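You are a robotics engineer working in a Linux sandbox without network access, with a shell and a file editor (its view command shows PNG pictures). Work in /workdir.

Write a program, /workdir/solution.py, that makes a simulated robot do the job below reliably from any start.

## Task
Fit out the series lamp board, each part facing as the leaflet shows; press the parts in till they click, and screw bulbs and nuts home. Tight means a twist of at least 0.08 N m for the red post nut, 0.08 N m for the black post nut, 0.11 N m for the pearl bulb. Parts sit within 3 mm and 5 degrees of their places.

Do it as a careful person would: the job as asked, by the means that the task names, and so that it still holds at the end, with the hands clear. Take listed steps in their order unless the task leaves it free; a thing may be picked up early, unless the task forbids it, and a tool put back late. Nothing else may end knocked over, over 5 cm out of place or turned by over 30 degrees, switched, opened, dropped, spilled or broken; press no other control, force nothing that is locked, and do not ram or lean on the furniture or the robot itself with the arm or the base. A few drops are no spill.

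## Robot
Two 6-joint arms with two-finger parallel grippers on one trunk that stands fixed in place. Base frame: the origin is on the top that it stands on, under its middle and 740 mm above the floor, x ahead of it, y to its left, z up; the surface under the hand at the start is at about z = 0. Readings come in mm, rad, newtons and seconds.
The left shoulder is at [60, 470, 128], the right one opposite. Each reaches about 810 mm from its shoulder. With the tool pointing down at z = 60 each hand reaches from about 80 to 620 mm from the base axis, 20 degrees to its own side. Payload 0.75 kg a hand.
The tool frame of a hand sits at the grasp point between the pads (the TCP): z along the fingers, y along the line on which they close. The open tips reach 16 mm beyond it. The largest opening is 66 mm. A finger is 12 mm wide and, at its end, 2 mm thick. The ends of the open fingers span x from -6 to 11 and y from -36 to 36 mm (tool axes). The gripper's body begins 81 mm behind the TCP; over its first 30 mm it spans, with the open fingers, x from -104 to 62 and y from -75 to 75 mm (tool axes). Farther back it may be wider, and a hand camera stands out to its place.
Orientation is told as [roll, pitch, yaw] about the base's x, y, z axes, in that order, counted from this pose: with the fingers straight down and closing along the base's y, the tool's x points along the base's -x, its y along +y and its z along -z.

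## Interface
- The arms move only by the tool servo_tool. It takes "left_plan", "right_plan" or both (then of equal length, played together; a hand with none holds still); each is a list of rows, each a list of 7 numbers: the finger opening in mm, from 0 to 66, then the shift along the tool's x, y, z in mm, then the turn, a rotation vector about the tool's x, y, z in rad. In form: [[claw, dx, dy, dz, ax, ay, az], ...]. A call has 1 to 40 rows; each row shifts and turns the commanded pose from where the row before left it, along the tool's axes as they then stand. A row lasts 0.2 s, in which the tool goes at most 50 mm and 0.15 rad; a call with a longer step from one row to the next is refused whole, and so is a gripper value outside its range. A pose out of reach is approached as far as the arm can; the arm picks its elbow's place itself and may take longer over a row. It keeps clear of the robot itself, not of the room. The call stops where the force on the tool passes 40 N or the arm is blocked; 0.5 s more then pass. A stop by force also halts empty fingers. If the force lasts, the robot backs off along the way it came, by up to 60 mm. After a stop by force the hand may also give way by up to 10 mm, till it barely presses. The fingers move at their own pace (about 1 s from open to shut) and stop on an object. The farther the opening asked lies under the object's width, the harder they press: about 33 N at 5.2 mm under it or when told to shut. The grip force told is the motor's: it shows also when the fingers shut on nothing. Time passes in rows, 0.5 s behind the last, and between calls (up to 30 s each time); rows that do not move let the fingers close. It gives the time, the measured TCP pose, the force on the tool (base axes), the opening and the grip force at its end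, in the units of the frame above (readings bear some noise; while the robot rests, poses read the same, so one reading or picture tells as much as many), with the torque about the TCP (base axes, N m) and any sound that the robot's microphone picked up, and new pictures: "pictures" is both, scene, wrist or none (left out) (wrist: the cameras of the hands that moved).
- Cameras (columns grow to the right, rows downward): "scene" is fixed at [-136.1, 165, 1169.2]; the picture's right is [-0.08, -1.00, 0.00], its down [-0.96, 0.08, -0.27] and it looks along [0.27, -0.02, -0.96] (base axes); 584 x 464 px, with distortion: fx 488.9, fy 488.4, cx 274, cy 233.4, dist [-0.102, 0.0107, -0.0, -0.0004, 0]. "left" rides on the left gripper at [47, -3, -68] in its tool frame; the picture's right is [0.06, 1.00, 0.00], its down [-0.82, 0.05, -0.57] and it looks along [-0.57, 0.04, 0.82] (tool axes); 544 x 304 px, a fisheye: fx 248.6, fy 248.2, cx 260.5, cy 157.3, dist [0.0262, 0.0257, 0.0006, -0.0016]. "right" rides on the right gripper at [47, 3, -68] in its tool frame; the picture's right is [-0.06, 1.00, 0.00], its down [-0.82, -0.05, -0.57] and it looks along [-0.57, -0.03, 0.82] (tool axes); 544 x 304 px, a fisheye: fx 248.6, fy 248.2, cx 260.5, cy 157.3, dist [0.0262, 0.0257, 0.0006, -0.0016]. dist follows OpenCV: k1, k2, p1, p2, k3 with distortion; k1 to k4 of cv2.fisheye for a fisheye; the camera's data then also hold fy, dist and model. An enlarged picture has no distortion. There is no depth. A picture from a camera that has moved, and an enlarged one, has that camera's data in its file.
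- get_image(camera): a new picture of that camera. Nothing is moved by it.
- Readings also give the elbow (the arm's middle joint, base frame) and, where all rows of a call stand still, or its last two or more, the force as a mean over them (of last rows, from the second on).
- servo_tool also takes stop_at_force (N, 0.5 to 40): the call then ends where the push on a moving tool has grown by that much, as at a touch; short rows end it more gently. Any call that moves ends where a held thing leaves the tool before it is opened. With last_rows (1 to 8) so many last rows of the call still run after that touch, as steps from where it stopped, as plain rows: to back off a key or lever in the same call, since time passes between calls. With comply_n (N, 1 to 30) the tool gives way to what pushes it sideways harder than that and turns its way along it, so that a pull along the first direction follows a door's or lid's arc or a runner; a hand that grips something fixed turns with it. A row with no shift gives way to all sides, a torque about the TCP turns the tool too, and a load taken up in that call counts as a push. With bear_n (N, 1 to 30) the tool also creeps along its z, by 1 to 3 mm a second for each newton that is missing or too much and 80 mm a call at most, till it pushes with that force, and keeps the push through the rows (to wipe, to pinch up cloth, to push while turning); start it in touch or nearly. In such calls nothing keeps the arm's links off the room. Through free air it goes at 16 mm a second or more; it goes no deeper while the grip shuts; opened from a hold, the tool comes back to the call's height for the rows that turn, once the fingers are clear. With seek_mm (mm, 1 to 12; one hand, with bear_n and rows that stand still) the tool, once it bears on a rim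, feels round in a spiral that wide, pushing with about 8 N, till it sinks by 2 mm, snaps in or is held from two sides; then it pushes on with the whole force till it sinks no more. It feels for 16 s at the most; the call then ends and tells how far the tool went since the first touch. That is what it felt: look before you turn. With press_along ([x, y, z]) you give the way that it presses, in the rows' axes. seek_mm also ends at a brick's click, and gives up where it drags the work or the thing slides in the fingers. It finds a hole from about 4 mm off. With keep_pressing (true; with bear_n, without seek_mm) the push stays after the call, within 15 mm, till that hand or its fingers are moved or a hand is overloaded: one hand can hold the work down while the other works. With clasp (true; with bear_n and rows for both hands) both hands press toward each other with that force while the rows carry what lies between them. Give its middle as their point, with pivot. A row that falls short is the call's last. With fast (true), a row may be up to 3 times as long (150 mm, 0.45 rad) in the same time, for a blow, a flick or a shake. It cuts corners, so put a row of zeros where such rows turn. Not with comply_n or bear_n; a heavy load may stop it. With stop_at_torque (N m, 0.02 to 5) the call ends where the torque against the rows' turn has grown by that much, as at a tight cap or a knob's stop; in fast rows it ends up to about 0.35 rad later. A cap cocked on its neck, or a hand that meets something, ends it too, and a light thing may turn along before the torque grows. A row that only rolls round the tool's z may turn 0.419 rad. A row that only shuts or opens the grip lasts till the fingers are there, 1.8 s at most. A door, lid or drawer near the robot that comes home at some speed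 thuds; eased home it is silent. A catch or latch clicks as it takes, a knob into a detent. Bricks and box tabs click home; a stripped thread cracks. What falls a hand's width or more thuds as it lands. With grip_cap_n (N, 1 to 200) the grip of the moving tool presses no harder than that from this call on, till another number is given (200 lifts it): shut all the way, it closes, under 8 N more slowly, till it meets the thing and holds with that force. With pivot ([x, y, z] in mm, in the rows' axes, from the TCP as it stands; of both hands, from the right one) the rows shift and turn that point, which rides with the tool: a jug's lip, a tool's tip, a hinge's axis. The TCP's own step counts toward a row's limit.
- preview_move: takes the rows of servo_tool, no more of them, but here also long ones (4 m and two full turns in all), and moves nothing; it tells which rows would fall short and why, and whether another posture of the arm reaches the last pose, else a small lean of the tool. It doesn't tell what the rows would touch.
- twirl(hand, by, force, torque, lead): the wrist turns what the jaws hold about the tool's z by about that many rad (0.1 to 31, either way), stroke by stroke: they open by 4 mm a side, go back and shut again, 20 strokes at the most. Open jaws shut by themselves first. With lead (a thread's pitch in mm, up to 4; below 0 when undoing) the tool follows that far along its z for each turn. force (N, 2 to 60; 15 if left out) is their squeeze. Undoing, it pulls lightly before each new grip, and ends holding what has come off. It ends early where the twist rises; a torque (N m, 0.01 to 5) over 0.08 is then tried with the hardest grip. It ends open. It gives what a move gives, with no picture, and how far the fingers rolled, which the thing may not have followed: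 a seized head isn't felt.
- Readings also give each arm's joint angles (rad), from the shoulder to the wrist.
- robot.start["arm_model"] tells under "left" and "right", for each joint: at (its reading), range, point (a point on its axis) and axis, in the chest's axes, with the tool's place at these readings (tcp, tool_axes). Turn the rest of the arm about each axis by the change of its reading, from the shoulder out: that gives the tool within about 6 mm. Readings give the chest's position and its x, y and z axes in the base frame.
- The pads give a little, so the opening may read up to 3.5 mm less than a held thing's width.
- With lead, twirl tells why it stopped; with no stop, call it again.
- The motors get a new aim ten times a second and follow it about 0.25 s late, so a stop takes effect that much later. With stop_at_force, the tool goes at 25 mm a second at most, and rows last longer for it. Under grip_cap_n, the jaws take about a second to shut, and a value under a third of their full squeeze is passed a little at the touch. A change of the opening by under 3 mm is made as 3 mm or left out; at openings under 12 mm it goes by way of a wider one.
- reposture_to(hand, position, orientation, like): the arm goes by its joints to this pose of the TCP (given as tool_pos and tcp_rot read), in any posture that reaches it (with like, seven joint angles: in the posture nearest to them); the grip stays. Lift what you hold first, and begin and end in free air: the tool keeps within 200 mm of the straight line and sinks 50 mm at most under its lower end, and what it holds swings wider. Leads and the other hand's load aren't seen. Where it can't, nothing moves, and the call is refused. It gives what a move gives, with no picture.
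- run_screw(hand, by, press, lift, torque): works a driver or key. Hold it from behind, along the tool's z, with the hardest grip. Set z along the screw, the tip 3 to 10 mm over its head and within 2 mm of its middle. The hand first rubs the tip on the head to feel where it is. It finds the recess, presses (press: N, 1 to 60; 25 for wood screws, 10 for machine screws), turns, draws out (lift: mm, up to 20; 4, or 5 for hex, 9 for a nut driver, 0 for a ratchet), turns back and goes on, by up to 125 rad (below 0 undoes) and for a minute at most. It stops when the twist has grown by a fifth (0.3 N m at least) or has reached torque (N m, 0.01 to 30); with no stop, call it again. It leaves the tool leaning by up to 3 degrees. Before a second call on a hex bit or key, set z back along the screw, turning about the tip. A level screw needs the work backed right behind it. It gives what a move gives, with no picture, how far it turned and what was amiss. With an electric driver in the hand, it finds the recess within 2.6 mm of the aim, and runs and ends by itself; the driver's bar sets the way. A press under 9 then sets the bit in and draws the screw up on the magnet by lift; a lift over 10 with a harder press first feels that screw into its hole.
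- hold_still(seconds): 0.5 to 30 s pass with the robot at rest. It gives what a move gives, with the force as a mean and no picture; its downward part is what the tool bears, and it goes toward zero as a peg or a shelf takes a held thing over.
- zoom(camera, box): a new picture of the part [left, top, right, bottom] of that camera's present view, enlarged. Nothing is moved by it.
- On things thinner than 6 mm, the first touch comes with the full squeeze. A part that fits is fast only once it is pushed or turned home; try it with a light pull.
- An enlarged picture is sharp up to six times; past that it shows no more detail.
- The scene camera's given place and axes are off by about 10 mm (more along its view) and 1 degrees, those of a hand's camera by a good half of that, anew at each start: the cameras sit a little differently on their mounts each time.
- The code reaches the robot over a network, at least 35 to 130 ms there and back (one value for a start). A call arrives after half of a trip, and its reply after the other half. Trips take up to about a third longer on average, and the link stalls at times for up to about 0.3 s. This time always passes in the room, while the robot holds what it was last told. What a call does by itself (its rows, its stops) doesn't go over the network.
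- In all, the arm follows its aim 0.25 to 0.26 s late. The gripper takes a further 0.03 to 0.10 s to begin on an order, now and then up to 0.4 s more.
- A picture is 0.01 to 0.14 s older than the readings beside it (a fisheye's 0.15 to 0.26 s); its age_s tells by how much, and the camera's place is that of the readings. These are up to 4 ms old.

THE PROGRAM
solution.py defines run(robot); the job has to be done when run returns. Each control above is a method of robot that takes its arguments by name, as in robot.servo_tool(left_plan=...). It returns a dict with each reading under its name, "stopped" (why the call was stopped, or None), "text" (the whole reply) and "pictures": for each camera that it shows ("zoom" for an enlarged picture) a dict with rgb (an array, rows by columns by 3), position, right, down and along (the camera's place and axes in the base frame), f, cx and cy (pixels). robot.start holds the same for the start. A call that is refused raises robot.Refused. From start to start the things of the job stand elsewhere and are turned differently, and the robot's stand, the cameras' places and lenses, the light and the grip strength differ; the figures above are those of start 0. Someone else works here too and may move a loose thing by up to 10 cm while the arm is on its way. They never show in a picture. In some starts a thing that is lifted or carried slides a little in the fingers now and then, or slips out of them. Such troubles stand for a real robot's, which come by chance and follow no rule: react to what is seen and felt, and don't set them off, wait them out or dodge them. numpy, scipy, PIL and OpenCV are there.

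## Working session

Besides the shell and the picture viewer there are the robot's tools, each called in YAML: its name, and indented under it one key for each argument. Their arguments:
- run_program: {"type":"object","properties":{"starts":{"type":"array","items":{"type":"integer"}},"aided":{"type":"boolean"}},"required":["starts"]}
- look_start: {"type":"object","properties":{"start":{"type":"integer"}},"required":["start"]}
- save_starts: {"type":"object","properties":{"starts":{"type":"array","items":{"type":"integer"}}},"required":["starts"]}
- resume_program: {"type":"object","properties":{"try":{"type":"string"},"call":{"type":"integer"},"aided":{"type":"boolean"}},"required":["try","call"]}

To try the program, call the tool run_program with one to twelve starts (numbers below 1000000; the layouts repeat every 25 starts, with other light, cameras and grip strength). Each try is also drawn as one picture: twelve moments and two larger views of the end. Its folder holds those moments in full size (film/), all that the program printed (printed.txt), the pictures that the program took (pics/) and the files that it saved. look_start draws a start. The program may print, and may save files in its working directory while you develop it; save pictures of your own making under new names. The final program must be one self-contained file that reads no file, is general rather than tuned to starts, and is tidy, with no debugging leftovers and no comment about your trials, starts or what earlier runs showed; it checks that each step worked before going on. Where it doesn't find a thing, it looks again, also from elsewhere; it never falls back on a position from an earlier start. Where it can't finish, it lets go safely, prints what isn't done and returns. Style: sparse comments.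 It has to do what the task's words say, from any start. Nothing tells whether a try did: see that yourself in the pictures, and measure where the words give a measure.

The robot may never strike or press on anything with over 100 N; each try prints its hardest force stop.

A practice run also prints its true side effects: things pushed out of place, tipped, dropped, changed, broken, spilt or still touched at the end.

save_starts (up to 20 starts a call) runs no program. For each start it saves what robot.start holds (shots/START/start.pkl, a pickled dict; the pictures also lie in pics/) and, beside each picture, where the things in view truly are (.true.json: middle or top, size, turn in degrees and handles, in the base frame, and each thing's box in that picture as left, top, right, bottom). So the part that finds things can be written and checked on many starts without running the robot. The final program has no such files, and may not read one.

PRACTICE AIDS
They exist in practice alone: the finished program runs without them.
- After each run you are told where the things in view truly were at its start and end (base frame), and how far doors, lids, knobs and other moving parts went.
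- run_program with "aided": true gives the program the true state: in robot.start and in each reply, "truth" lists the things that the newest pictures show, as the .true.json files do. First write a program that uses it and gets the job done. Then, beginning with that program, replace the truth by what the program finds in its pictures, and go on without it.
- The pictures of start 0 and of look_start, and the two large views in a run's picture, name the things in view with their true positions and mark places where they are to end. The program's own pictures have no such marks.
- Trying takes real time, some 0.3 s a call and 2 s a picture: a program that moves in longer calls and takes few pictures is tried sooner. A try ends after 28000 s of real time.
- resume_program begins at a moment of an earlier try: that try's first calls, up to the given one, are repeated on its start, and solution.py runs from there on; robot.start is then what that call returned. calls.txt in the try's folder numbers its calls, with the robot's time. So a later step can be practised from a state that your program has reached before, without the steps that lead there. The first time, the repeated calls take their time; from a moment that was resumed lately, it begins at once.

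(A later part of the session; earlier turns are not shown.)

```bash
cd /workdir && cat src/g_arm.py src/h_room.py
```

```text
# ---------------------------------------------------------------- moving an arm

TIP = np.array([0.0, 0.0, 16.0])
FULL_STRETCH = 602.0


class Setback(Exception):
    """A step didn't work and has to be begun anew."""


def upright(p, yaw):
    """The tool pointing down at p; at yaw 0 its camera is on the robot's side."""
    return pose(p, turn((0, 0, yaw)) @ DOWN_AXES)


def between(A, B, t):
    return pose(A[:3, 3] + t * (B[:3, 3] - A[:3, 3]), A[:3, :3] @ turn(t * rotvec(inv(A) @ B)))


class Eye:
    """A camera whose place in the room is `self.camera`."""

    def __init__(self, robot, name):
        self.robot, self.name = robot, name
        self.lens = View(robot.start["pictures"][name])

    def look(self, points=None, widest=150):
        """A new picture, enlarged round the given points of the room."""
        if points is None:
            reply = self.robot.get_image(camera=self.name)
        else:
            uv = self.lens.project(apply(inv(self.camera), points))
            lo, hi = np.maximum(uv.min(0), 0), np.minimum(uv.max(0), self.lens.size)
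            half = float(np.clip((hi - lo).max() / 2, 45, widest))
            middle = np.clip((lo + hi) / 2, half, self.lens.size - half)
            reply = self.robot.zoom(camera=self.name, box=[int(v) for v in np.r_[middle - half, middle + half]])
        return View(next(iter(reply["pictures"].values())))

    def in_the_way(self):
        return []


class Arm(Eye):
    """Poses given to an arm are true ones. Its commands lead each joint by what friction and weight take."""

    def __init__(self, robot, side):
        super().__init__(robot, side)
        self.chain, self.clicked = Chain(side), False
        self.take(robot.start)
        self.calibration = Calibration(self.chain, inv(self.read) @ self.lens.told)
        self.claw, self.aim, self.knows_fingers = 66.0, None, False
        self.sight_fingers(self.lens)

    def take(self, reply):
        self.reply = reply
        rot = Rotation.from_euler("xyz", reply[self.name + "_tcp_rot"]).as_matrix() @ DOWN_AXES
        self.read = pose(reply[self.name + "_tool_pos"], rot)
        self.q = self.chain.inverse(self.read)
        self.opening = reply[self.name + "_opening"]
        self.clicked |= any(sound in str(reply.get("heard")) for sound in ("snap", "click"))
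        dbg_heard(reply)

    def rest_at(self, aim):
        self.aim, self.heading, self.bias, self.moved = aim, np.zeros(6), np.zeros(6), np.zeros(6, bool)

    def relax(self):
        """Commands the very pose that is read, so that the arm stops pushing."""
        position, orientation, like = (self.reply[self.name + key] for key in ("_tool_pos", "_tcp_rot", "_joint angles"))
        self.rest_at(self.read)
        try:
            self.take(self.robot.reposture_to(hand=self.name, position=position, orientation=orientation, like=like))
        except self.robot.Refused as refusal:
            dbg("      relax refused", refusal)

    @property
    def tool(self):
        return self.calibration.tool(self.q)

    @property
    def camera(self):
        return self.tool @ self.calibration.mount()

    @property
    def shoulder(self):
        return apply(self.calibration.base(), self.chain.shoulder)

    def stretch(self, T):
        """The wrist's distance from the shoulder."""
        return norm(apply(T, -HAND * UP) - self.shoulder)

    def within_reach(self, T, limit=FULL_STRETCH):
        """T, leaning about the fingertips as far as the arm's length asks for."""
        tip = apply(T, TIP)
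        axis = unit(np.cross(tip - self.shoulder, UP))
        for _ in range(6):
            excess = self.stretch(T) - limit
            if excess < 0.2:
                break
            T = pose(tip) @ pose(rot=turn(axis * min(excess / 190, 0.2))) @ pose(-tip) @ T
        return T

    def joints(self, T):
        return self.calibration.joints(self.within_reach(T))

    def friction(self, q):
        """How far each joint trails a command that moves on, and how far its load bends it."""
        load = gravity_torques(self.chain.frames(q))
        band = np.array([0.003, 0.0065 + 0.0019 * abs(load[0]), 0.0075, 0.003, 0.003, 0.003])
        return band, np.r_[0, 0.0028 * load[0], 0.0015 * load[1], 0, 0, 0]

    def rows(self, start, poses, longest=(48.0, 0.145)):
        rows = []
        for goal in poses:
            step = untwist(inv(start) @ goal)
            n = int(max(norm(step[:3]) / longest[0], norm(step[3:]) / longest[1])) + 1
            way = [between(start, goal, i / n) for i in range(n + 1)]
            rows += [[self.claw] + untwist(inv(a) @ b).tolist() for a, b in zip(way, way[1:])]
            start = goal
        return rows

    def still(self, count):
        return [[self.claw, 0, 0, 0, 0, 0, 0]] * count

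    def call(self, rows, **options):
        self.take(self.robot.servo_tool(**{self.name + "_plan": rows}, **options))
        return self.reply

    def follow(self, way, rest=1, takeup=1.0):
        """Goes through the joint angles in `way`, taking up each joint's slack where it turns round."""
        if self.aim is None:
            self.relax()
        start = at = self.q
        band, sag = self.friction(start)
        lead = self.chain.inverse(self.aim) - start + sag
        heading = np.where(self.moved, self.heading, np.clip((lead - self.bias) / band, -1, 1))
        bias, commands = lead - heading * band, []
        for q in way:
            pull = np.clip((q - at) / 0.002, -1, 1)
            heading = heading + takeup * np.abs(pull) * (np.sign(pull) - heading)
            bias = bias * np.exp(-np.abs(q - at).max() / 0.3)
            band, sag = self.friction(q)
            commands.append(self.chain.forward(q + heading * band - sag + bias))
            at = q
        rows = self.rows(self.aim, commands) + self.still(rest)
        self.aim = commands[-1]
        for i in range(0, len(rows), 40):
            reply = self.call(rows[i:i + 40])
            if reply["stopped"] or "out of reach" in reply["text"]:
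                dbg("      HALT", said(reply))
                self.relax()
                if reply["stopped"]:
                    raise Setback(reply["stopped"])
                return
        self.heading, self.bias, self.moved = heading, bias, np.abs(self.q - start) > 0.008
        track(self, start, way, heading, rest, len(rows))

    def line(self, T, step=30.0, start=None):
        start = self.tool if start is None else start
        d = untwist(inv(start) @ T)
        n = int(max(norm(d[:3]) / step, norm(d[3:]) / 0.12)) + 1
        return [self.joints(between(start, T, (i + 1) / n)) for i in range(n)]

    def move(self, T, step=30.0, rest=1):
        self.follow(self.line(T, step), rest)

    def settle(self, T, tolerance=0.6, height=1.0, tries=4, point=TIP, askance=0.018):
        """Nudges the tool till its `point` is where it would be with the tool at T; gives the miss."""
        T = self.within_reach(T)
        for k in range(tries + 1):
            tool = self.tool
            miss = apply(T, point) - apply(tool, point)
            askew = norm(rotvec(inv(T) @ tool)) > askance
            if k == tries or (norm(miss[:2]) < tolerance and abs(miss[2]) < height and not askew):
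                dbg("      settled", k, miss)
                return miss
            self.follow([self.joints(T if askew else shift(*miss) @ tool)], takeup=0.6)

    def can_go(self, *poses):
        """Asks the robot whether the arm gets through these poses without meeting itself."""
        if self.aim is None:
            self.relax()
        q, way = self.chain.inverse(self.aim), []
        for T in poses:
            goal = self.joints(T)
            n = int(np.abs(goal - q).max() / 0.6) + 1
            way += [self.chain.forward(q + (goal - q) * (i + 1) / n) for i in range(n)]
            q = goal
        try:
            reply = self.robot.preview_move(**{self.name + "_plan": self.rows(self.aim, way, (1000.0, 3.0))})
        except self.robot.Refused:
            return True
        dbg("      preview", reply["text"][:150])
        return "meet" not in reply["text"]

    def grip(self, opening):
        self.claw = float(np.clip(opening, 0, 66))
        self.call(self.still(1))

    def bear(self, force, rows=8, **options):
        """Presses straight down."""
        self.aim = None
        reply = self.call(self.still(rows), bear_n=force, press_along=(-self.tool[2, :3]).tolist(), **options)
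        dbg("      bear", force, reply[self.name + "_force"], said(reply))

    @property
    def roll(self):
        """The last joint's angle, clockwise as the hand looks."""
        return self.chain.sign * self.q[5]

    def spin(self, angle, step=0.41, T=None, lead=0.0, rest=0, **options):
        """Rolls the hand on a thread of pitch `lead`; with T, it first floats there amid the joints' slack."""
        rows, n = [], int(abs(angle) / step) + 1
        if T is not None:
            q = np.r_[self.joints(T)[:5], self.chain.inverse(self.aim)[5]]
            goal = self.chain.forward(q - self.friction(q)[1])
            rows = self.rows(self.aim, [goal])
            self.rest_at(goal)
        roll = np.array([0, 0, lead / (2 * np.pi), 0, 0, 1]) * angle
        reply = self.call(rows + [[self.claw] + (roll / n).tolist()] * n + self.still(rest), **options)
        self.rest_at(self.read if reply["stopped"] else self.aim @ twist(roll))
        return reply

    def sight_fingers(self, view):
        """Learns the camera's place on the hand from the fingers in a picture."""
        (fingers, T), = self.in_the_way()
        fit = max((find_pose(view, fingers, shift(z=depth) @ T, np.array([4] * 3 + [0.005] * 3), 28, about=TIP)
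                   for depth in (0, -7, 7, -14, 14)), key=lambda fit: fit.score)
        dbg("fingers", fit.score, deg(untwist(inv(T) @ fit.T)))
        if fit.score > 0.72:
            self.calibration.add(None, np.eye(4), fit, TIP, [0.3, 0.15, 0.3, 0.01, 0.005, 0.005])
            self.knows_fingers = True

    def look(self, points=None, widest=150):
        view = super().look(points, widest)
        self.q = self.chain.inverse(view.told @ inv(self.calibration.told_mount))
        return view

    def in_the_way(self):
        return [(Shape(finger_solids(self.opening), 0.7), inv(self.calibration.mount()))]


# ---------------------------------------------------------------- keeping clear

class Block:
    """An obstacle: a box of half sizes `half`, grown sideways by `radius`."""

    def __init__(self, T, half, radius=0.0):
        self.T, self.half, self.radius = T, np.array(half, float), radius
        self.extent = np.abs(T[:3, :3]) @ (self.half + [radius, radius, 0])

    def distance(self, points):
        d = np.abs((points - self.T[:3, 3]) @ self.T[:3, :3]) - self.half
        side = np.hypot(*np.maximum(d[:, :2], 0).T) + np.minimum(d[:, :2].max(1), 0) - self.radius
        return np.hypot(np.maximum(side, 0), np.maximum(d[:, 2], 0)) + np.minimum(np.maximum(side, d[:, 2]), 0)


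def block_round(corners, T, round_):
    lo, hi = corners.min(0), corners.max(0)
    half = (hi - lo) / 2
    return Block(T @ pose(lo + half), half * UP, half[0]) if round_ else Block(T @ pose(lo + half), half)


def blocks_of(solids, T):
    return [block_round(s.rings.reshape(-1, 3), T, len(s.rings[0]) > 4) for s in solids if np.ptp(s.rings[..., 2]) > 1]


def post(p, radius, height):
    return Block(shift(p[0], p[1], height / 2), UP * height / 2, radius)


def gap(points, blocks, enough=30.0):
    """The least distance between the points and the blocks, as far as it matters."""
    lo, hi = points.min(0), points.max(0)
    for block in blocks:
        centre = block.T[:3, 3]
        if (np.maximum(lo - centre, centre - hi) - block.extent).max() < enough:
            enough = min(enough, float(block.distance(points).min()))
    return enough


@lru_cache
def hand_points(opening):
    """Points on the hand's surface, in the tool's axes."""
    points = []
    for back in (0, 5, 10, 16, 23, 31, 40, 50, 62, 78, 97):
        for x in np.linspace(-1, 1, 3 + back // 30) * (6 + 0.28 * back) + 2.5:
            for y in (0.1 * back, 2 + 0.445 * back):
                points += [(x, s * (opening / 2 + y), 16 - back) for s in (1, -1)]
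    rim = [(62, 0), (62, 25), (30, 45), (25, 75), (0, 75), (-25, 75), (-35, 35), (-70, 25), (-104, 20), (-104, 0)]
    points += [(x, s * y, z) for x, y in rim for s in (1, -1) for z in (-81, -111, -150)]
    points += [(47, 0, -55), (65, 0, -62), (0, 0, -81), (-50, 0, -81)]
    return np.r_[np.array(points, float), ring(100, -190, n=8), ring(100, -240, n=8)]


class Thing:
    """A loose thing as it was last seen."""

    def __init__(self, kind, T, quality=1.0, fit=None):
        self.kind, self.T, self.quality, self.fit = kind, T, quality, fit

    @property
    def middle(self):
        return apply(self.T, self.kind.middle)

    def block(self):
        return block_round(self.kind.corners, self.T, self.kind.round)
```

```bash
cd /workdir && cat src/i_detect.py src/j_plan.py
```

```text
# ---------------------------------------------------------------- finding things in a picture

TABLE = np.array([[-70.0, -620.0], [680.0, 650.0]])


def on_plane(view, camera, uv, z=0.0):
    """Where the pixels' rays meet the level z; far away for rays that miss it."""
    rays = view.rays(uv) @ camera[:3, :3].T
    return camera[:3, 3] + rays * ((z - camera[2, 3]) / np.minimum(rays[:, 2], -1e-3))[:, None]


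def from_above(view, camera, z, cell):
    """The picture laid out on the level z over the table: its colours, which cells are in view, and their places."""
    x, y = np.meshgrid(*(np.arange(a, b, cell) for a, b in TABLE.T), indexing="ij")
    places = np.stack([x, y, np.full_like(x, z)], -1)
    P = apply(inv(camera), places)
    uv = view.project(P)
    return view.sample(uv), view.inside(uv) & (P[..., 2] > 0.3 * np.linalg.norm(P, axis=-1)), places


def table_colour(view, camera):
    colours, seen, _ = from_above(view, camera, 0.0, 8.0)
    colours = colours[seen]
    grey = colours[(colours.max(1) < 1.45 * colours.min(1)) & (colours.mean(1) > 55) & (colours.mean(1) < 200)]
    return np.median(grey, 0) if len(grey) > 20 else PALETTE[MATERIAL["table"]]


def find_board(view, camera, shape, others=()):
    """The board's fit in the camera's axes, sought all over the table by the colour of its wood."""
    cell = 5.0
    colours, seen, places = from_above(view, camera, TOP, cell)
    r, g, b = np.moveaxis(colours / table_colour(view, camera), -1, 0)
    wood = seen & (r > 1.25 * g) & (r > 1.4 * b) & (r < 2.6 * g)
    bare = seen & (np.abs(np.log((r + 0.01) / (b + 0.01))) < 0.15) & (g > 0.7) & (g < 1.3)
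    votes = wood.astype(np.float32) - bare
    grid = np.stack(np.meshgrid(*[np.arange(-42, 43) * cell] * 2, indexing="ij"), -1)
    best = (0.0, np.eye(4))
    for yaw in np.arange(0, np.pi, np.pi / 60):
        inside = (np.abs(grid @ turn((0, 0, yaw))[:2, :2]) < (180, 100)).all(-1)
        total = cv2.filter2D(votes, -1, inside.astype(np.float32), borderType=cv2.BORDER_CONSTANT)
        k = np.unravel_index(total.argmax(), total.shape)
        if total[k] > best[0]:
            best = (total[k], flat(*places[k][:2], yaw))
    guesses = [inv(camera) @ best[1] @ flat(0, 0, yaw) for yaw in (0, np.pi)]
    reach = 45 * view.f[0] / max(norm(guesses[0][:3, 3]), 100)
    fits = [find_pose(view, shape, T, np.array([30, 30, 20, 0.03, 0.03, 0.08]), reach, others, about=(0, 0, TOP))
            for T in guesses]
    return max(fits, key=lambda fit: fit.score)


def find_leaflet(view, camera):
    """The leaflet's pose by the white of its lower and side margins, and how plainly they show."""
    light = (view.image / table_colour(view, camera)).min(2)
    lean = twist([0, 0, 0, 0, np.pi / 6, 0])
    along, up = np.linspace(-200, 200, 25), np.linspace(10, 200, 12)
    border = [((y, 4), (y, -10)) for y in along] + [((s * 206, z), (s * 220, z)) for z in up for s in (1, -1)]
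    border = apply(lean, np.pad(np.array(border), ((0, 0), (0, 0), (1, 0))))
    x, y = np.meshgrid(np.arange(380, 680, 5.0), np.arange(-330, 330, 5.0))
    spots = np.c_[x.ravel(), y.ravel(), np.zeros(x.size)]
    best = (0.0, None)
    for yaw in np.linspace(-0.08, 0.08, 5):
        uv = view.project(apply(inv(camera), spots[:, None, None] + border @ turn((0, 0, yaw)).T))
        u, v = np.moveaxis(np.clip(np.round(uv), 0, view.size - 1).astype(int), -1, 0)
        inner, outer = np.moveaxis(light[v, u], -1, 0)
        score = (np.clip((inner - outer) / 0.3, -0.3, 1) * (inner > 1.25) * view.inside(uv).all(-1)).mean(1)
        if score.max() > best[0]:
            best = (float(score.max()), flat(*spots[score.argmax(), :2], yaw))
    return best


HUE_OF = {"white": "light", "cream": "light", "black": "dark", "bore": "dark", "red": "red", "teal": "teal",
          "beech": "yellow"}


def levels(view, camera):
    """The picture's colours as multiples of the table's nearby."""
    level = view.image / table_colour(view, camera)
    mean = level.mean(2)
    bare = (level.max(2) < 1.2 * level.min(2)) & (mean > 0.65) & (mean < 1.25)
    small = cv2.resize(np.dstack([mean * bare, bare]).astype(np.float32), (32, 32), interpolation=cv2.INTER_AREA)
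    small = cv2.GaussianBlur(small, (0, 0), 2.5)
    return level / cv2.resize((small[..., 0] + 0.02) / (small[..., 1] + 0.02), tuple(view.size))[..., None]


def hues(level, lax=0.0):
    """Masks of the parts' colours; lax ones allow for glare and shade."""
    r, g, b = np.moveaxis(level, -1, 0)
    return {"light": (level.min(-1) > 1.22 - 0.22 * lax) & (r < 1.3 * g),
            "dark": (level.max(-1) < 0.66 + 0.34 * lax) & ((g < 1.35 * r) & (r < 1.5 * g) | (lax > 0)),
            "red": (r > (1.9 - 0.72 * lax) * g) & (r > 0.6 - 0.3 * lax),
            "teal": np.minimum(g, b) > (1.3 - 0.15 * lax) * r,
            "yellow": (g > 1.3 * b) & (r > 1.08 * g) & (r < 1.5 * g)}


def likeness(view, level, kind, T, others, cells=72):
    """How well a thing's colours show where the pose T puts them, and nowhere round about."""
    uv = view.project(apply(T, kind.shape.points))
    if view.inside(uv, 0).mean() < 0.85:
        return 0.0
    pad = 0.2 * np.ptp(uv, axis=0).min()
    grid = np.stack(np.meshgrid(*np.linspace(uv.min(0) - pad, uv.max(0) + pad, cells).T), -1).reshape(-1, 2)
    rays = view.rays(grid)
    depth, material, normal = kind.shape.cast(inv(T)[:3, 3], rays @ T[:3, :3])
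    plain = view.inside(grid, 0)
    for other, To in others:
        plain &= other.cast(inv(To)[:3, 3], rays @ To[:3, :3])[0] >= depth
    colours = level[tuple(np.clip(np.round(grid), 0, view.size - 1).astype(int).T[::-1])]
    masks, shares = hues(colours, 1.0), []
    masks["dark"] |= colours.max(1) < 0.75 * np.percentile(colours.max(1), 90)
    for name, hue in HUE_OF.items():
        own = ndimage.binary_erosion((material == MATERIAL[name]).reshape(cells, -1)).ravel()
        own &= plain & (normal[:, 2] > 0.5) & (normal @ T[2, :3] < -0.3)
        if own.sum() >= 3:
            shares.append(masks[hue][own].mean())
    outside = plain & ~ndimage.binary_dilation((material >= 0).reshape(cells, -1), iterations=2).ravel()
    spill = hues(colours, -0.6 * (kind.hue == "dark"))[kind.hue][outside].sum() / max((material >= 0).sum(), 1)
    return float(min(min(shares, default=0.0) / 0.8, 1.0) * np.exp(-3 * spill))


def covered(view, others):
    """The pixels that known shapes take up."""
    mask = np.zeros(view.rgb.shape[:2], np.uint8)
    for shape, T in others:
        for solid in shape.solids:
            P = apply(T, solid.rings.reshape(-1, 3))
            if P[:, 2].min() > 5:
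                cv2.fillConvexPoly(mask, cv2.convexHull(np.clip(view.project(P), -1e4, 1e4).astype(np.int32)), 1)
    return mask > 0


def patches(view, camera, level, others):
    """The patches of colour on the table that may be things: their area, hue, middle pixel and direction."""
    free = ~covered(view, others)
    for hue, mask in hues(level).items():
        mask = cv2.morphologyEx((mask & free).astype(np.uint8), cv2.MORPH_OPEN, np.ones((2, 2)))
        for contour in cv2.findContours(mask, cv2.RETR_EXTERNAL, cv2.CHAIN_APPROX_NONE)[0]:
            hull = cv2.convexHull(contour)
            middle, size, angle = cv2.minAreaRect(on_plane(view, camera, hull, 15.0)[:, :2].astype(np.float32))
            if len(contour) > 20 and (TABLE[0] < middle).all() and (middle < TABLE[1]).all() and min(size) > 9:
                yaw = np.radians(angle) + (np.pi / 2 if size[1] > size[0] else 0)
                yield cv2.contourArea(hull), hue, view.project(apply(inv(camera), np.r_[middle, 15.0])), yaw


def identify(view, camera, level, others, guesses, reach=12.0):
    """The thing that best explains the picture, out of guesses (kind, pose in the room) up to `reach` mm off."""

    def spread(kind):
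        return np.array([reach, reach, 5, 0.02, 0.02, 0.15 if kind.period else 0.001])

    def judge(kind, start, prior, pixels):
        fit = fit_pose(view, kind.shape, start, spread(kind), pixels, prior, others, about=kind.middle)
        like = likeness(view, level, kind, fit.T, others) if fit.score > 0.3 else 0.0
        return Thing(kind, camera @ fit.T, fit.score * (0.2 + 0.8 * like), fit)

    ranked, tried, best = [], [], None
    for kind, P in guesses:
        T = inv(camera) @ P
        line = Outline(view, kind.shape, T, (), limit=70)
        if len(line) >= 20:
            shifts, grain = likely_shifts(view, line, T, max(reach * view.f[0] / norm(T[:3, 3]), 4), 1)
            ranked += [(score, kind, T, line, pixels, grain) for score, pixels in shifts]
    ranked.sort(key=lambda entry: -entry[0])
    for score, kind, T, line, pixels, grain in ranked:
        tried.append(kind)
        if tried.count(kind) <= 3 and score > 0.7 * ranked[0][0]:
            thing = judge(kind, shifted(view, line, T, pixels, spread(kind), kind.middle), T, 3.0 * grain + 2)
            first = thing.T
            for yaw in kind.lookalike_turns() if tried.count(kind) == 1 and thing.fit.score > 0.4 else ():
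                turned = inv(camera) @ first @ flat(0, 0, yaw)
                thing = max(thing, judge(kind, turned, turned, 4.0), key=lambda thing: thing.quality)
            if best is None or thing.quality > best.quality:
                best = thing
    return best


def find_things(view, camera, others, known=(), kinds=KINDS):
    """The things standing on the table in a picture, but for those already known there."""
    level, found = levels(view, camera), []
    for area, hue, pixel, yaw in sorted(patches(view, camera, level, others), key=lambda patch: -patch[0]):
        u, v = np.clip(pixel, 0, view.size - 1).astype(int)
        if covered(view, [(thing.kind.shape, inv(camera) @ thing.T) for thing in [*known, *found]])[v, u]:
            continue
        guesses = []
        for kind in kinds:
            x, y, _ = on_plane(view, camera, pixel, 0.7 * kind.size[2])[0]
            uv = view.project(apply(inv(camera) @ flat(x, y, yaw), kind.shape.points[::3]))
            if kind.hue == hue and 0.3 < area / cv2.contourArea(cv2.convexHull(uv.astype(np.float32))) < 2.2:
                guesses += [(kind, flat(x, y, yaw + a)) for a in kind.yaws(np.pi if kind.size[0] > 100 else np.pi / 12)]
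        thing = identify(view, camera, level, others, guesses)
        if thing and thing.quality > 0.4:
            x, y, _ = on_plane(view, camera, view.project(apply(inv(camera), thing.middle)), thing.kind.middle[2])[0]
            found.append(Thing(thing.kind, flat(x, y, yaw_of(thing.T)), thing.quality))
    return found


# ---------------------------------------------------------------- choosing grasps and ways

class Grasp:
    """The tool's pose T in a part's axes, leaning about the line on which the fingers close."""

    def __init__(self, kind, turned, width, height, depth, lean):
        if kind is not BULB:
            height += max(0.0, depth * (np.cos(lean) - 1) + 5 * abs(np.sin(lean)))
        self.T = (flat(0, 0, turned, height) @ pose(rot=turn((0, lean, 0)) @ DOWN_AXES)
                  @ shift(x=0 if kind.thread else -2, z=depth - TIP[2]))
        self.width, self.lean, self.depth = width, lean, depth
        self.opening = min(66.0, width + 16)
        self.cost = 60 * abs(lean) + 1.2 * max(depth - 14, 0)


def grasps_of(kind):
    return [Grasp(kind, *grip, lean) for grip in kind.grips for lean in (0, 0.2, -0.2, 0.4, -0.4)]


class Route:
    """One carry: an arm, its grasp, and the part's pose at the end, on the board or on the table."""

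    def __init__(self, cost, arm, grasp, goal, final):
        self.cost, self.arm, self.grasp, self.goal, self.final = cost, arm, grasp, goal, final


class Room:
    """What is known to stand where."""

    def __init__(self, arms):
        self.arms = arms
        self.board = self.leaflet = None
        self.things, self.fitted = [], []
        self.solids = board_solids()
        self.shape = Shape(self.solids, 2.0)

    def add_fitted(self, kind, place):
        self.fitted.append((kind, place))
        self.solids += [s.moved(flat(*place, 0, kind.seat)) for s in kind.shape.solids]
        self.shape = Shape(self.solids, 2.0)

    def blocks(self, without=None):
        """All obstacles but the robot itself; the board's body comes first."""
        blocks = [] if self.board is None else blocks_of(self.solids, self.board)
        if self.leaflet is not None:
            blocks += [Block(self.leaflet @ twist([0, 0, 0, 0, np.pi / 6, 0]) @ shift(z=150), (4, 214, 152)),
                       Block(self.leaflet @ shift(100, 0, 40), (80, 214, 40))]
        return blocks + [thing.block() for thing in self.things if thing is not without]

    def is_table(self, p):
        """Whether a point lies over the open table."""
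        x, y, _ = (np.inf,) * 3 if self.leaflet is None else apply(inv(self.leaflet), p)
        return x < -22 or abs(y) > 215

    def own_blocks(self):
        bases = [arm.shoulder for arm in self.arms]
        mast = np.mean(bases, 0) - (60, 0, 0)
        return [post(p, r, h) for p in bases for r, h in ((100, 70), (60, 170))] + [post(mast, 52, 70), post(mast, 28, 900)]

    def rate(self, arm, T, opening, blocks, own, ground=0.0, least=3.0, ample=14.0):
        """The cost of standing at T: infinite where the arm can't, or where the hand would touch something."""
        stretch = arm.stretch(T)
        if stretch > FULL_STRETCH - 2:
            return np.inf
        points = apply(T, hand_points(opening))
        if points[:, 2].min() < ground + 0.5:
            return np.inf
        clear = gap(points, blocks, ample)
        if clear < least:
            return np.inf
        q = arm.calibration.joints(T)
        margin = np.minimum(q - JOINT_RANGE[:, 0], JOINT_RANGE[:, 1] - q).min()
        clear_of_self = gap(points, own, 26.0)
        if margin < 0.16 or clear_of_self < 4:
            return np.inf
        return (60 * (1 - clear / ample) ** 2 + 0.15 * (26 - clear_of_self) ** 2 + 0.025 * max(stretch - 560, 0) ** 2
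                + 1.5 * abs(q[5]))

    def rate_place(self, arm, kind, place, H, width):
        """The cost of holding a part at its place, with its pose H in the tool's axes, and that pose of the part."""
        own, blocks = self.own_blocks(), self.blocks()[1:]
        best = (np.inf, None)
        for yaw in np.arange(0, 6.28, kind.period or np.pi / 8):
            S = self.board @ flat(*place, yaw, kind.seat)
            T = S @ inv(H)
            entering = arm.stretch(shift(z=kind.entry - kind.seat) @ T)
            if entering < FULL_STRETCH + 1:
                cost = self.rate(arm, T, min(width + 8, 66.0), blocks, own, TOP, 0.3, 5.0) + max(entering - 590, 0)
                best = min(best, (cost, S), key=lambda entry: entry[0])
        return best

    def endings(self, kind, place):
        """The routes that end at a place of the board, cheapest first, without their beginnings."""
        routes, known = [], {}
        for arm in self.arms:
            for grasp in grasps_of(kind):
                if kind.thread and grasp.lean:
                    continue
                key = (arm, grasp.depth if kind.thread else grasp)
                if key not in known:
                    known[key] = grasp, self.rate_place(arm, kind, place, inv(grasp.T), grasp.width)
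                first, (cost, S) = known[key]
                if cost < np.inf:
                    routes.append(Route(cost + grasp.cost, arm, grasp, S @ first.T @ inv(grasp.T), True))
        return sorted(routes, key=lambda route: route.cost)

    def direct_routes(self, thing, endings):
        blocks, own, routes = self.blocks(thing), self.own_blocks(), []
        for end in endings:
            T = thing.T @ end.grasp.T
            cost = self.rate(end.arm, T, end.grasp.opening, blocks, own)
            if cost < np.inf:
                spin = abs(end.arm.joints(T)[5] - end.arm.joints(end.goal @ end.grasp.T)[5])
                routes.append(Route(cost + end.cost + spin, end.arm, end.grasp, end.goal, True))
        return sorted(routes, key=lambda route: route.cost)

    def free_spots(self, thing, arms):
        """Empty spots of the table, the handiest for all the given arms first."""
        x, y = np.meshgrid(np.arange(0, 480, 20.0), np.arange(-500, 501, 20.0))
        spots = np.c_[x.ravel(), y.ravel(), np.full(x.size, 8.0)]
        clear = np.min([block.distance(spots) for block in self.blocks(thing) + self.own_blocks()], 0)
        clear -= thing.kind.size[:2].min() / 2
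        reach = np.array([np.linalg.norm(spots[:, :2] - arm.shoulder[:2], axis=1) for arm in arms])
        cost = (np.maximum(reach.max(0) - 540, 0) + np.maximum(260 - reach.min(0), 0) + 1.5 * np.maximum(55 - clear, 0)
                + 0.03 * np.linalg.norm(spots[:, :2] - thing.T[:2, 3], axis=1))
        return [spots[k, :2] for k in np.argsort(cost) if clear[k] > 18 and reach[:, k].max() < 680]

    def relay_routes(self, thing, endings):
        """Routes that stand the thing on the table, where one of the endings can take it up."""
        kind, blocks, own = thing.kind, self.blocks(thing), self.own_blocks()
        beginnings = [(self.rate(arm, thing.T @ grasp.T, grasp.opening, blocks, own) + grasp.cost, arm, grasp)
                      for arm in self.arms for grasp in grasps_of(kind)]
        beginnings = sorted((b for b in beginnings if b[0] < np.inf), key=lambda b: b[0])
        routes = []
        for first in self.arms:
            for second in self.arms:
                begins = [b for b in beginnings if b[1] is first][:14]
                ends = [end for end in endings if end.arm is second][:16]
                if not begins or not ends:
                    continue
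                for k, spot in enumerate(self.free_spots(thing, (first, second))[:60]):
                    if k >= 8 and min((r.cost for r in routes), default=np.inf) < begins[0][0] + ends[0].cost + 20 + k:
                        break
                    for yaw in np.arange(12) * np.pi / 6:
                        Q = flat(*spot, yaw)
                        if gap(apply(Q, kind.shape.points[::6]), blocks + own, 15.0) < 15:
                            continue
                        a, grasp = self.cheapest(first, Q, [(b[0], b[2]) for b in begins], blocks, own)
                        if a < np.inf:
                            b, _ = self.cheapest(second, Q, [(end.cost, end.grasp) for end in ends], blocks, own)
                            if b < np.inf:
                                routes.append(Route(a + b, first, grasp, Q, False))
        return sorted(routes, key=lambda route: route.cost)

    def cheapest(self, arm, P, offers, blocks, own):
        """The least of the offers (cost, grasp), sorted by cost, with the cost of that grasp at P added."""
        best = (np.inf, None)
        for cost, grasp in offers:
            if cost >= best[0]:
                break
            total = cost + self.rate(arm, P @ grasp.T, grasp.opening, blocks, own, least=8.0)
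            best = min(best, (total, grasp), key=lambda entry: entry[0])
        return best

    def crossing(self, arm, goal, load=None):
        """Joint angles that lead up, across and down to `goal`; `load` holds points of what is carried."""
        points = hand_points(max(round(arm.opening), round(arm.claw)))
        points = points if load is None else np.r_[points, load]
        blocks, start, best = self.blocks(), arm.tool, (-np.inf, None)
        own = self.own_blocks()
        for floor, draw in ((92, 0), (92, 70), (125, 0), (150, 0), (150, 70), (150, 150), (200, 0), (200, 150), (270, 150)):
            lifted = [shift(z=max(0, floor - apply(T, points)[:, 2].min())) @ T for T in (start, goal)]
            a, b = (arm.joints(T) for T in lifted)
            middle = arm.calibration.tool((a + b) / 2)
            inward = -draw * unit((middle[:3, 3] - arm.shoulder) * (1, 1, 0))
            bulge = arm.joints(shift(*inward) @ middle) - (a + b) / 2
            n = int(max(np.abs(b - a).max() / 0.125, np.abs(b - a)[:3].sum() / 0.1)) + 2
            steps = np.cumsum(np.r_[0.5, np.ones(n - 2), 0.5]) / (n - 1)
            across = [a + t * (b - a) + np.sin(np.pi * t) * bulge * (draw > 0) for t in steps]
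            swept = [apply(arm.calibration.tool(q), points) for q in across]
            ends = min(gap(swept[0], own, 24.0), gap(swept[-1], own, 24.0))
            clear = min(min(gap(p, blocks, 20.0), gap(p, own, 24.0) - ends + 20, p[:, 2].min() - 62) for p in swept)
            if clear > best[0]:
                best = (clear, arm.line(lifted[0], 40.0) + across + arm.line(goal, 35.0, lifted[1]))
            if clear >= 16:
                break
        dbg("      crossing", floor, draw, best[0], len(best[1]))
        return best[1]
```

```bash
cd /workdir && cat src/k_job.py
```

```text
# ---------------------------------------------------------------- looking round

CELLS = np.stack(np.meshgrid(np.arange(-20, 601, 20.0), np.arange(-580, 581, 20.0), [0.0], indexing="ij"), -1)[:, :, 0]


def gaze(eye, target, yaw, mount):
    """The tool, turned by about `yaw`, with its camera at `eye` and the target in view beyond the fingertips."""
    R = upright(eye, yaw)[:3, :3]
    sight, wanted = R @ (-np.sin(0.3), 0, np.cos(0.3)), unit(np.asarray(target, float) - eye)
    axis = np.cross(sight, wanted)
    R = turn(unit(axis) * min(np.arctan2(norm(axis), sight @ wanted), 0.55)) @ R
    return pose(eye - R @ mount[:3, 3], R)


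def bearing(v):
    return float(np.arctan2(v[1], v[0]))


def around(p, radius):
    return ring(2 * radius, p[2], p[0], p[1], 8)


class Scout:
    """Moves the arms about and keeps track of what stands where."""

    def __init__(self, robot):
        self.robot = robot
        self.scene = Eye(robot, "scene")
        self.scene.camera = self.scene.lens.told
        self.arms = [Arm(robot, "left"), Arm(robot, "right")]
        self.room = Room(self.arms)
        self.working = self.load = None

    # ---- getting about

    def cross(self, arm, goal, rest):
        carried = self.load.points if self.load and self.load.arm is arm else None
        arm.follow(self.room.crossing(arm, goal, carried), rest)

    def park(self, arm):
        self.cross(arm, upright(arm.shoulder + (250, -30 * arm.chain.sign, 130), 0), 1)

    def make_way(self, arm):
        if self.working not in (None, arm):
            self.park(self.working)
        self.working = arm

    def travel(self, arm, goal):
        self.make_way(arm)
        self.cross(arm, goal, 2)

    # ---- the board

    def fixed_shapes(self, eye):
        """The board, the leaflet and the fingers in a camera's axes."""
        shapes = [(self.room.shape, self.room.board), (LEAFLET, self.room.leaflet)]
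        return [(shape, inv(eye.camera) @ T) for shape, T in shapes if T is not None] + eye.in_the_way()

    def locate_board(self):
        """Finds the board and the leaflet; the room's axes are laid so that the board stands flat where it is seen."""
        view = self.scene.look()
        fit = find_board(view, self.scene.camera, self.room.shape)
        dbg("board by scene", fit.score)
        keep("scene", view)
        if fit.score > 0.35:
            seen = self.scene.camera @ fit.T
            close = self.scene.look(apply(seen, rect(390, 230, TOP)))
            finer = fit_pose(close, self.room.shape, fit.T, np.array([30, 30, 20, 0.02, 0.02, 0.08]), 6,
                             inv(self.scene.camera) @ flat(*seen[:2, 3], yaw_of(seen)), about=(0, 0, TOP))
            dbg("finer", finer.score, deg(untwist(inv(fit.T) @ finer.T)))
            self.room.board = flat(*seen[:2, 3], yaw_of(seen))
            self.scene.camera = self.room.board @ inv(finer.T)
        plain, leaflet = find_leaflet(view, self.scene.camera)
        dbg("leaflet", plain, leaflet[:3, 3])
        self.room.leaflet = leaflet if plain > 0.45 else None

    def follow_board(self):
        """Looks from afar where the board has got to."""
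        self.make_way(None)
        room, camera = self.room, self.scene.camera
        view = self.scene.look(around(room.board[:3, 3], 330))
        fit = find_board(view, camera, room.shape)
        seen = camera @ fit.T
        fit = fit_pose(view, room.shape, fit.T, np.array([30, 30, 0.5, 0.002, 0.002, 0.08]), 6,
                       inv(camera) @ levelled(seen, 0.0), about=(0, 0, TOP))
        dbg("    board anew", fit.score, deg(untwist(inv(room.board) @ camera @ fit.T)))
        if fit.score > 0.35:
            room.board = levelled(camera @ fit.T, 0.0)

    def sight_board(self, arm, reach, spread):
        """The board's fit in a hand's picture, and the point of the board under the hand."""
        view, load = arm.look(), self.load
        if not (arm.knows_fingers or load):
            arm.sight_fingers(view)
        about = np.r_[np.clip(apply(inv(self.room.board), arm.tool[:3, 3])[:2], (-170, -90), (170, 90)), TOP]
        others = arm.in_the_way() + ([(load.kind.shape, inv(arm.camera) @ load.T)] if load else [])
        T = inv(arm.camera) @ self.room.board
        fit = find_pose(view, self.room.shape, T, np.array(spread), reach, others, about=about)
        n = keep("board", view, T=fit.T, cam=arm.camera, q=arm.q, side=arm.name, op=arm.opening, mount=arm.calibration.mount())
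        dbg("    board", n, fit.score, fit.count, deg(untwist(inv(pose(about)) @ inv(T) @ fit.T @ pose(about))))
        return fit, about

    def note_board(self, arm, fit, about):
        arm.calibration.add(arm.q, self.room.board, fit, about, [0.25] * 3 + [0.0015] * 3)

    def calibrate(self, arm):
        """Learns the arm's errors from its fingers and from the board, seen in several postures."""
        room, mount = self.room, arm.calibration.mount()
        centre = np.array([280.0, 0.0, TOP]) if room.board is None else apply(room.board, UP * TOP)
        way = unit((centre - arm.shoulder) * (1, 1, 0))
        self.travel(arm, gaze(arm.shoulder + 330 * way + 250 * UP, centre, bearing(way), mount))
        view = arm.look()
        if not arm.knows_fingers:
            arm.sight_fingers(view)
        fit = find_board(view, arm.camera, room.shape, arm.in_the_way())
        keep("first", view, T=fit.T, cam=arm.camera, q=arm.q, side=arm.name, op=arm.opening, mount=arm.calibration.mount())
        dbg("    first", fit.score, deg(untwist(inv(room.board) @ arm.camera @ fit.T)))
        if fit.score > 0.35:
            if room.board is None:
                seen = arm.camera @ fit.T
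                room.board = flat(*seen[:2, 3], yaw_of(seen))
            self.note_board(arm, fit, UP * TOP)
        if room.board is None:
            return
        if room.leaflet is None:
            plain, leaflet = find_leaflet(view, arm.camera)
            room.leaflet = leaflet if plain > 0.35 else None
        centre = apply(room.board, UP * TOP)
        near = apply(room.board, np.r_[np.clip(apply(inv(room.board), arm.shoulder)[:2], (-130, -50), (130, 50)), TOP])
        way, inward, side = unit((near - arm.shoulder) * (1, 1, 0)), bearing(centre - near), arm.chain.sign
        out = min(norm((near - arm.shoulder)[:2]), 480)
        far = unit((centre - arm.shoulder) * (1, 1, 0)) * min(norm((centre - arm.shoulder)[:2]), 540)
        for T in (upright(arm.shoulder + out * way + 15 * UP, inward - 1.2 * side),
                  upright(arm.shoulder + far + 15 * UP, bearing(far) - 1.9 * side),
                  upright(arm.shoulder + out * way + 35 * UP, inward + 1.0 * side),
                  gaze(arm.shoulder + 190 * way + 95 * UP, near, bearing(way), mount)):
            self.travel(arm, T)
            fit, about = self.sight_board(arm, 36, [10, 10, 10, 0.04, 0.04, 0.04])
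            if fit.score > 0.42 and fit.count > 150:
                self.note_board(arm, fit, about)

    def get_bearings(self):
        for arm in self.arms:
            self.park(arm)
        self.locate_board()
        for arm in self.arms:
            self.calibrate(arm)

    # ---- the loose things

    def lacking(self, kinds):
        """The kinds of which fewer are known than there have to be."""
        have = [thing.kind for thing in self.room.things] + [kind for kind, _ in self.room.fitted]
        return [kind for kind in kinds if have.count(kind) < max(len(kind.places), 1)]

    def note_things(self, eye, view):
        """Notes the new things in a picture; of two sightings at one spot the better is kept."""
        room = self.room
        keep("scan", view, cam=eye.camera, eye=eye.name, board=room.board, leaflet=room.leaflet,
             op=getattr(eye, "opening", 0), mount=eye.calibration.mount() if eye is not self.scene else None)
        sure = [thing for thing in room.things if thing.quality > 0.68]
        for thing in find_things(view, eye.camera, self.fixed_shapes(eye), sure):
            dbg("    seen", eye.name, thing.kind.name, thing.quality, thing.T[:3, 3], yaw_of(thing.T) * 57.3)
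            rivals = [other for other in room.things if norm((other.middle - thing.middle)[:2]) < 22]
            if thing.quality > 0.52 and room.is_table(thing.middle) and all(other.quality < thing.quality for other in rivals):
                room.things = [other for other in room.things if other not in rivals] + [thing]

    def scan(self, eye, spot, radius):
        """Looks round a spot of the table; gives the cells of the table that need no further look."""
        view = eye.look(around((*spot[:2], 0), radius))
        self.note_things(eye, view)
        pixels = view.project(apply(inv(eye.camera), CELLS))
        clear = ~covered(view, self.fixed_shapes(eye))
        if eye is self.scene:
            level = levels(view, eye.camera)
            clear &= (np.abs(level - 0.98) < 0.2).all(2)
        clear = cv2.erode(clear.astype(np.uint8), np.ones((9, 9) if eye is self.scene else (41, 41)))
        u, v = np.moveaxis(np.clip(pixels, 0, view.size - 1).astype(int), -1, 0)
        return view.inside(pixels, 30) & (clear[v, u] > 0)

    def scan_by_hand(self, spot, turned=0.0, height=370.0):
        arm = min(self.arms, key=lambda arm: norm(arm.shoulder[:2] - spot[:2]) - 40 * (arm is self.working))
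        out = (spot - arm.shoulder) * (1, 1, 0)
        eye = arm.shoulder * (1, 1, 0) + unit(out) * np.clip(norm(out) - 110, 190, 400)
        eye[0] = max(eye[0], np.sqrt(max(210 ** 2 - eye[1] ** 2, 0)))
        arm.claw = 66.0
        self.travel(arm, gaze(eye + height * UP, spot, bearing(out) + turned, arm.calibration.mount()))
        return self.scan(arm, spot, 0.5 * height)

    def survey(self, kinds, turned=0.0):
        """Searches the table for these kinds: from afar, then with a hand wherever the view was blocked."""
        self.make_way(None)
        cells = CELLS.reshape(-1, 3)
        unseen = np.min([block.distance(cells) for block in self.room.blocks() + self.room.own_blocks()], 0) > 12
        unseen &= np.min([np.linalg.norm(cells - arm.shoulder, axis=1) for arm in self.arms], 0) < 660
        unseen = unseen.reshape(CELLS.shape[:2])
        for x in (120, 460):
            for y in (-470, -160, 160, 470):
                if self.lacking(kinds):
                    unseen &= ~self.scan(self.scene, (x, y), 200)
        for thing in self.room.things:
            unseen &= thing.block().distance(cells).reshape(unseen.shape) > 20
        for _ in range(24):
            dbg("  lacking", [k.name for k in self.lacking(kinds)], unseen.sum())
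            if not (self.lacking(kinds) and unseen.any()):
                break
            crowd = ndimage.gaussian_filter(unseen.astype(float), 3.0, mode="constant") * unseen
            spot = cells[crowd.argmax()]
            unseen &= ~self.scan_by_hand(spot, turned) & (np.linalg.norm(CELLS - spot, axis=2) > 45)
```

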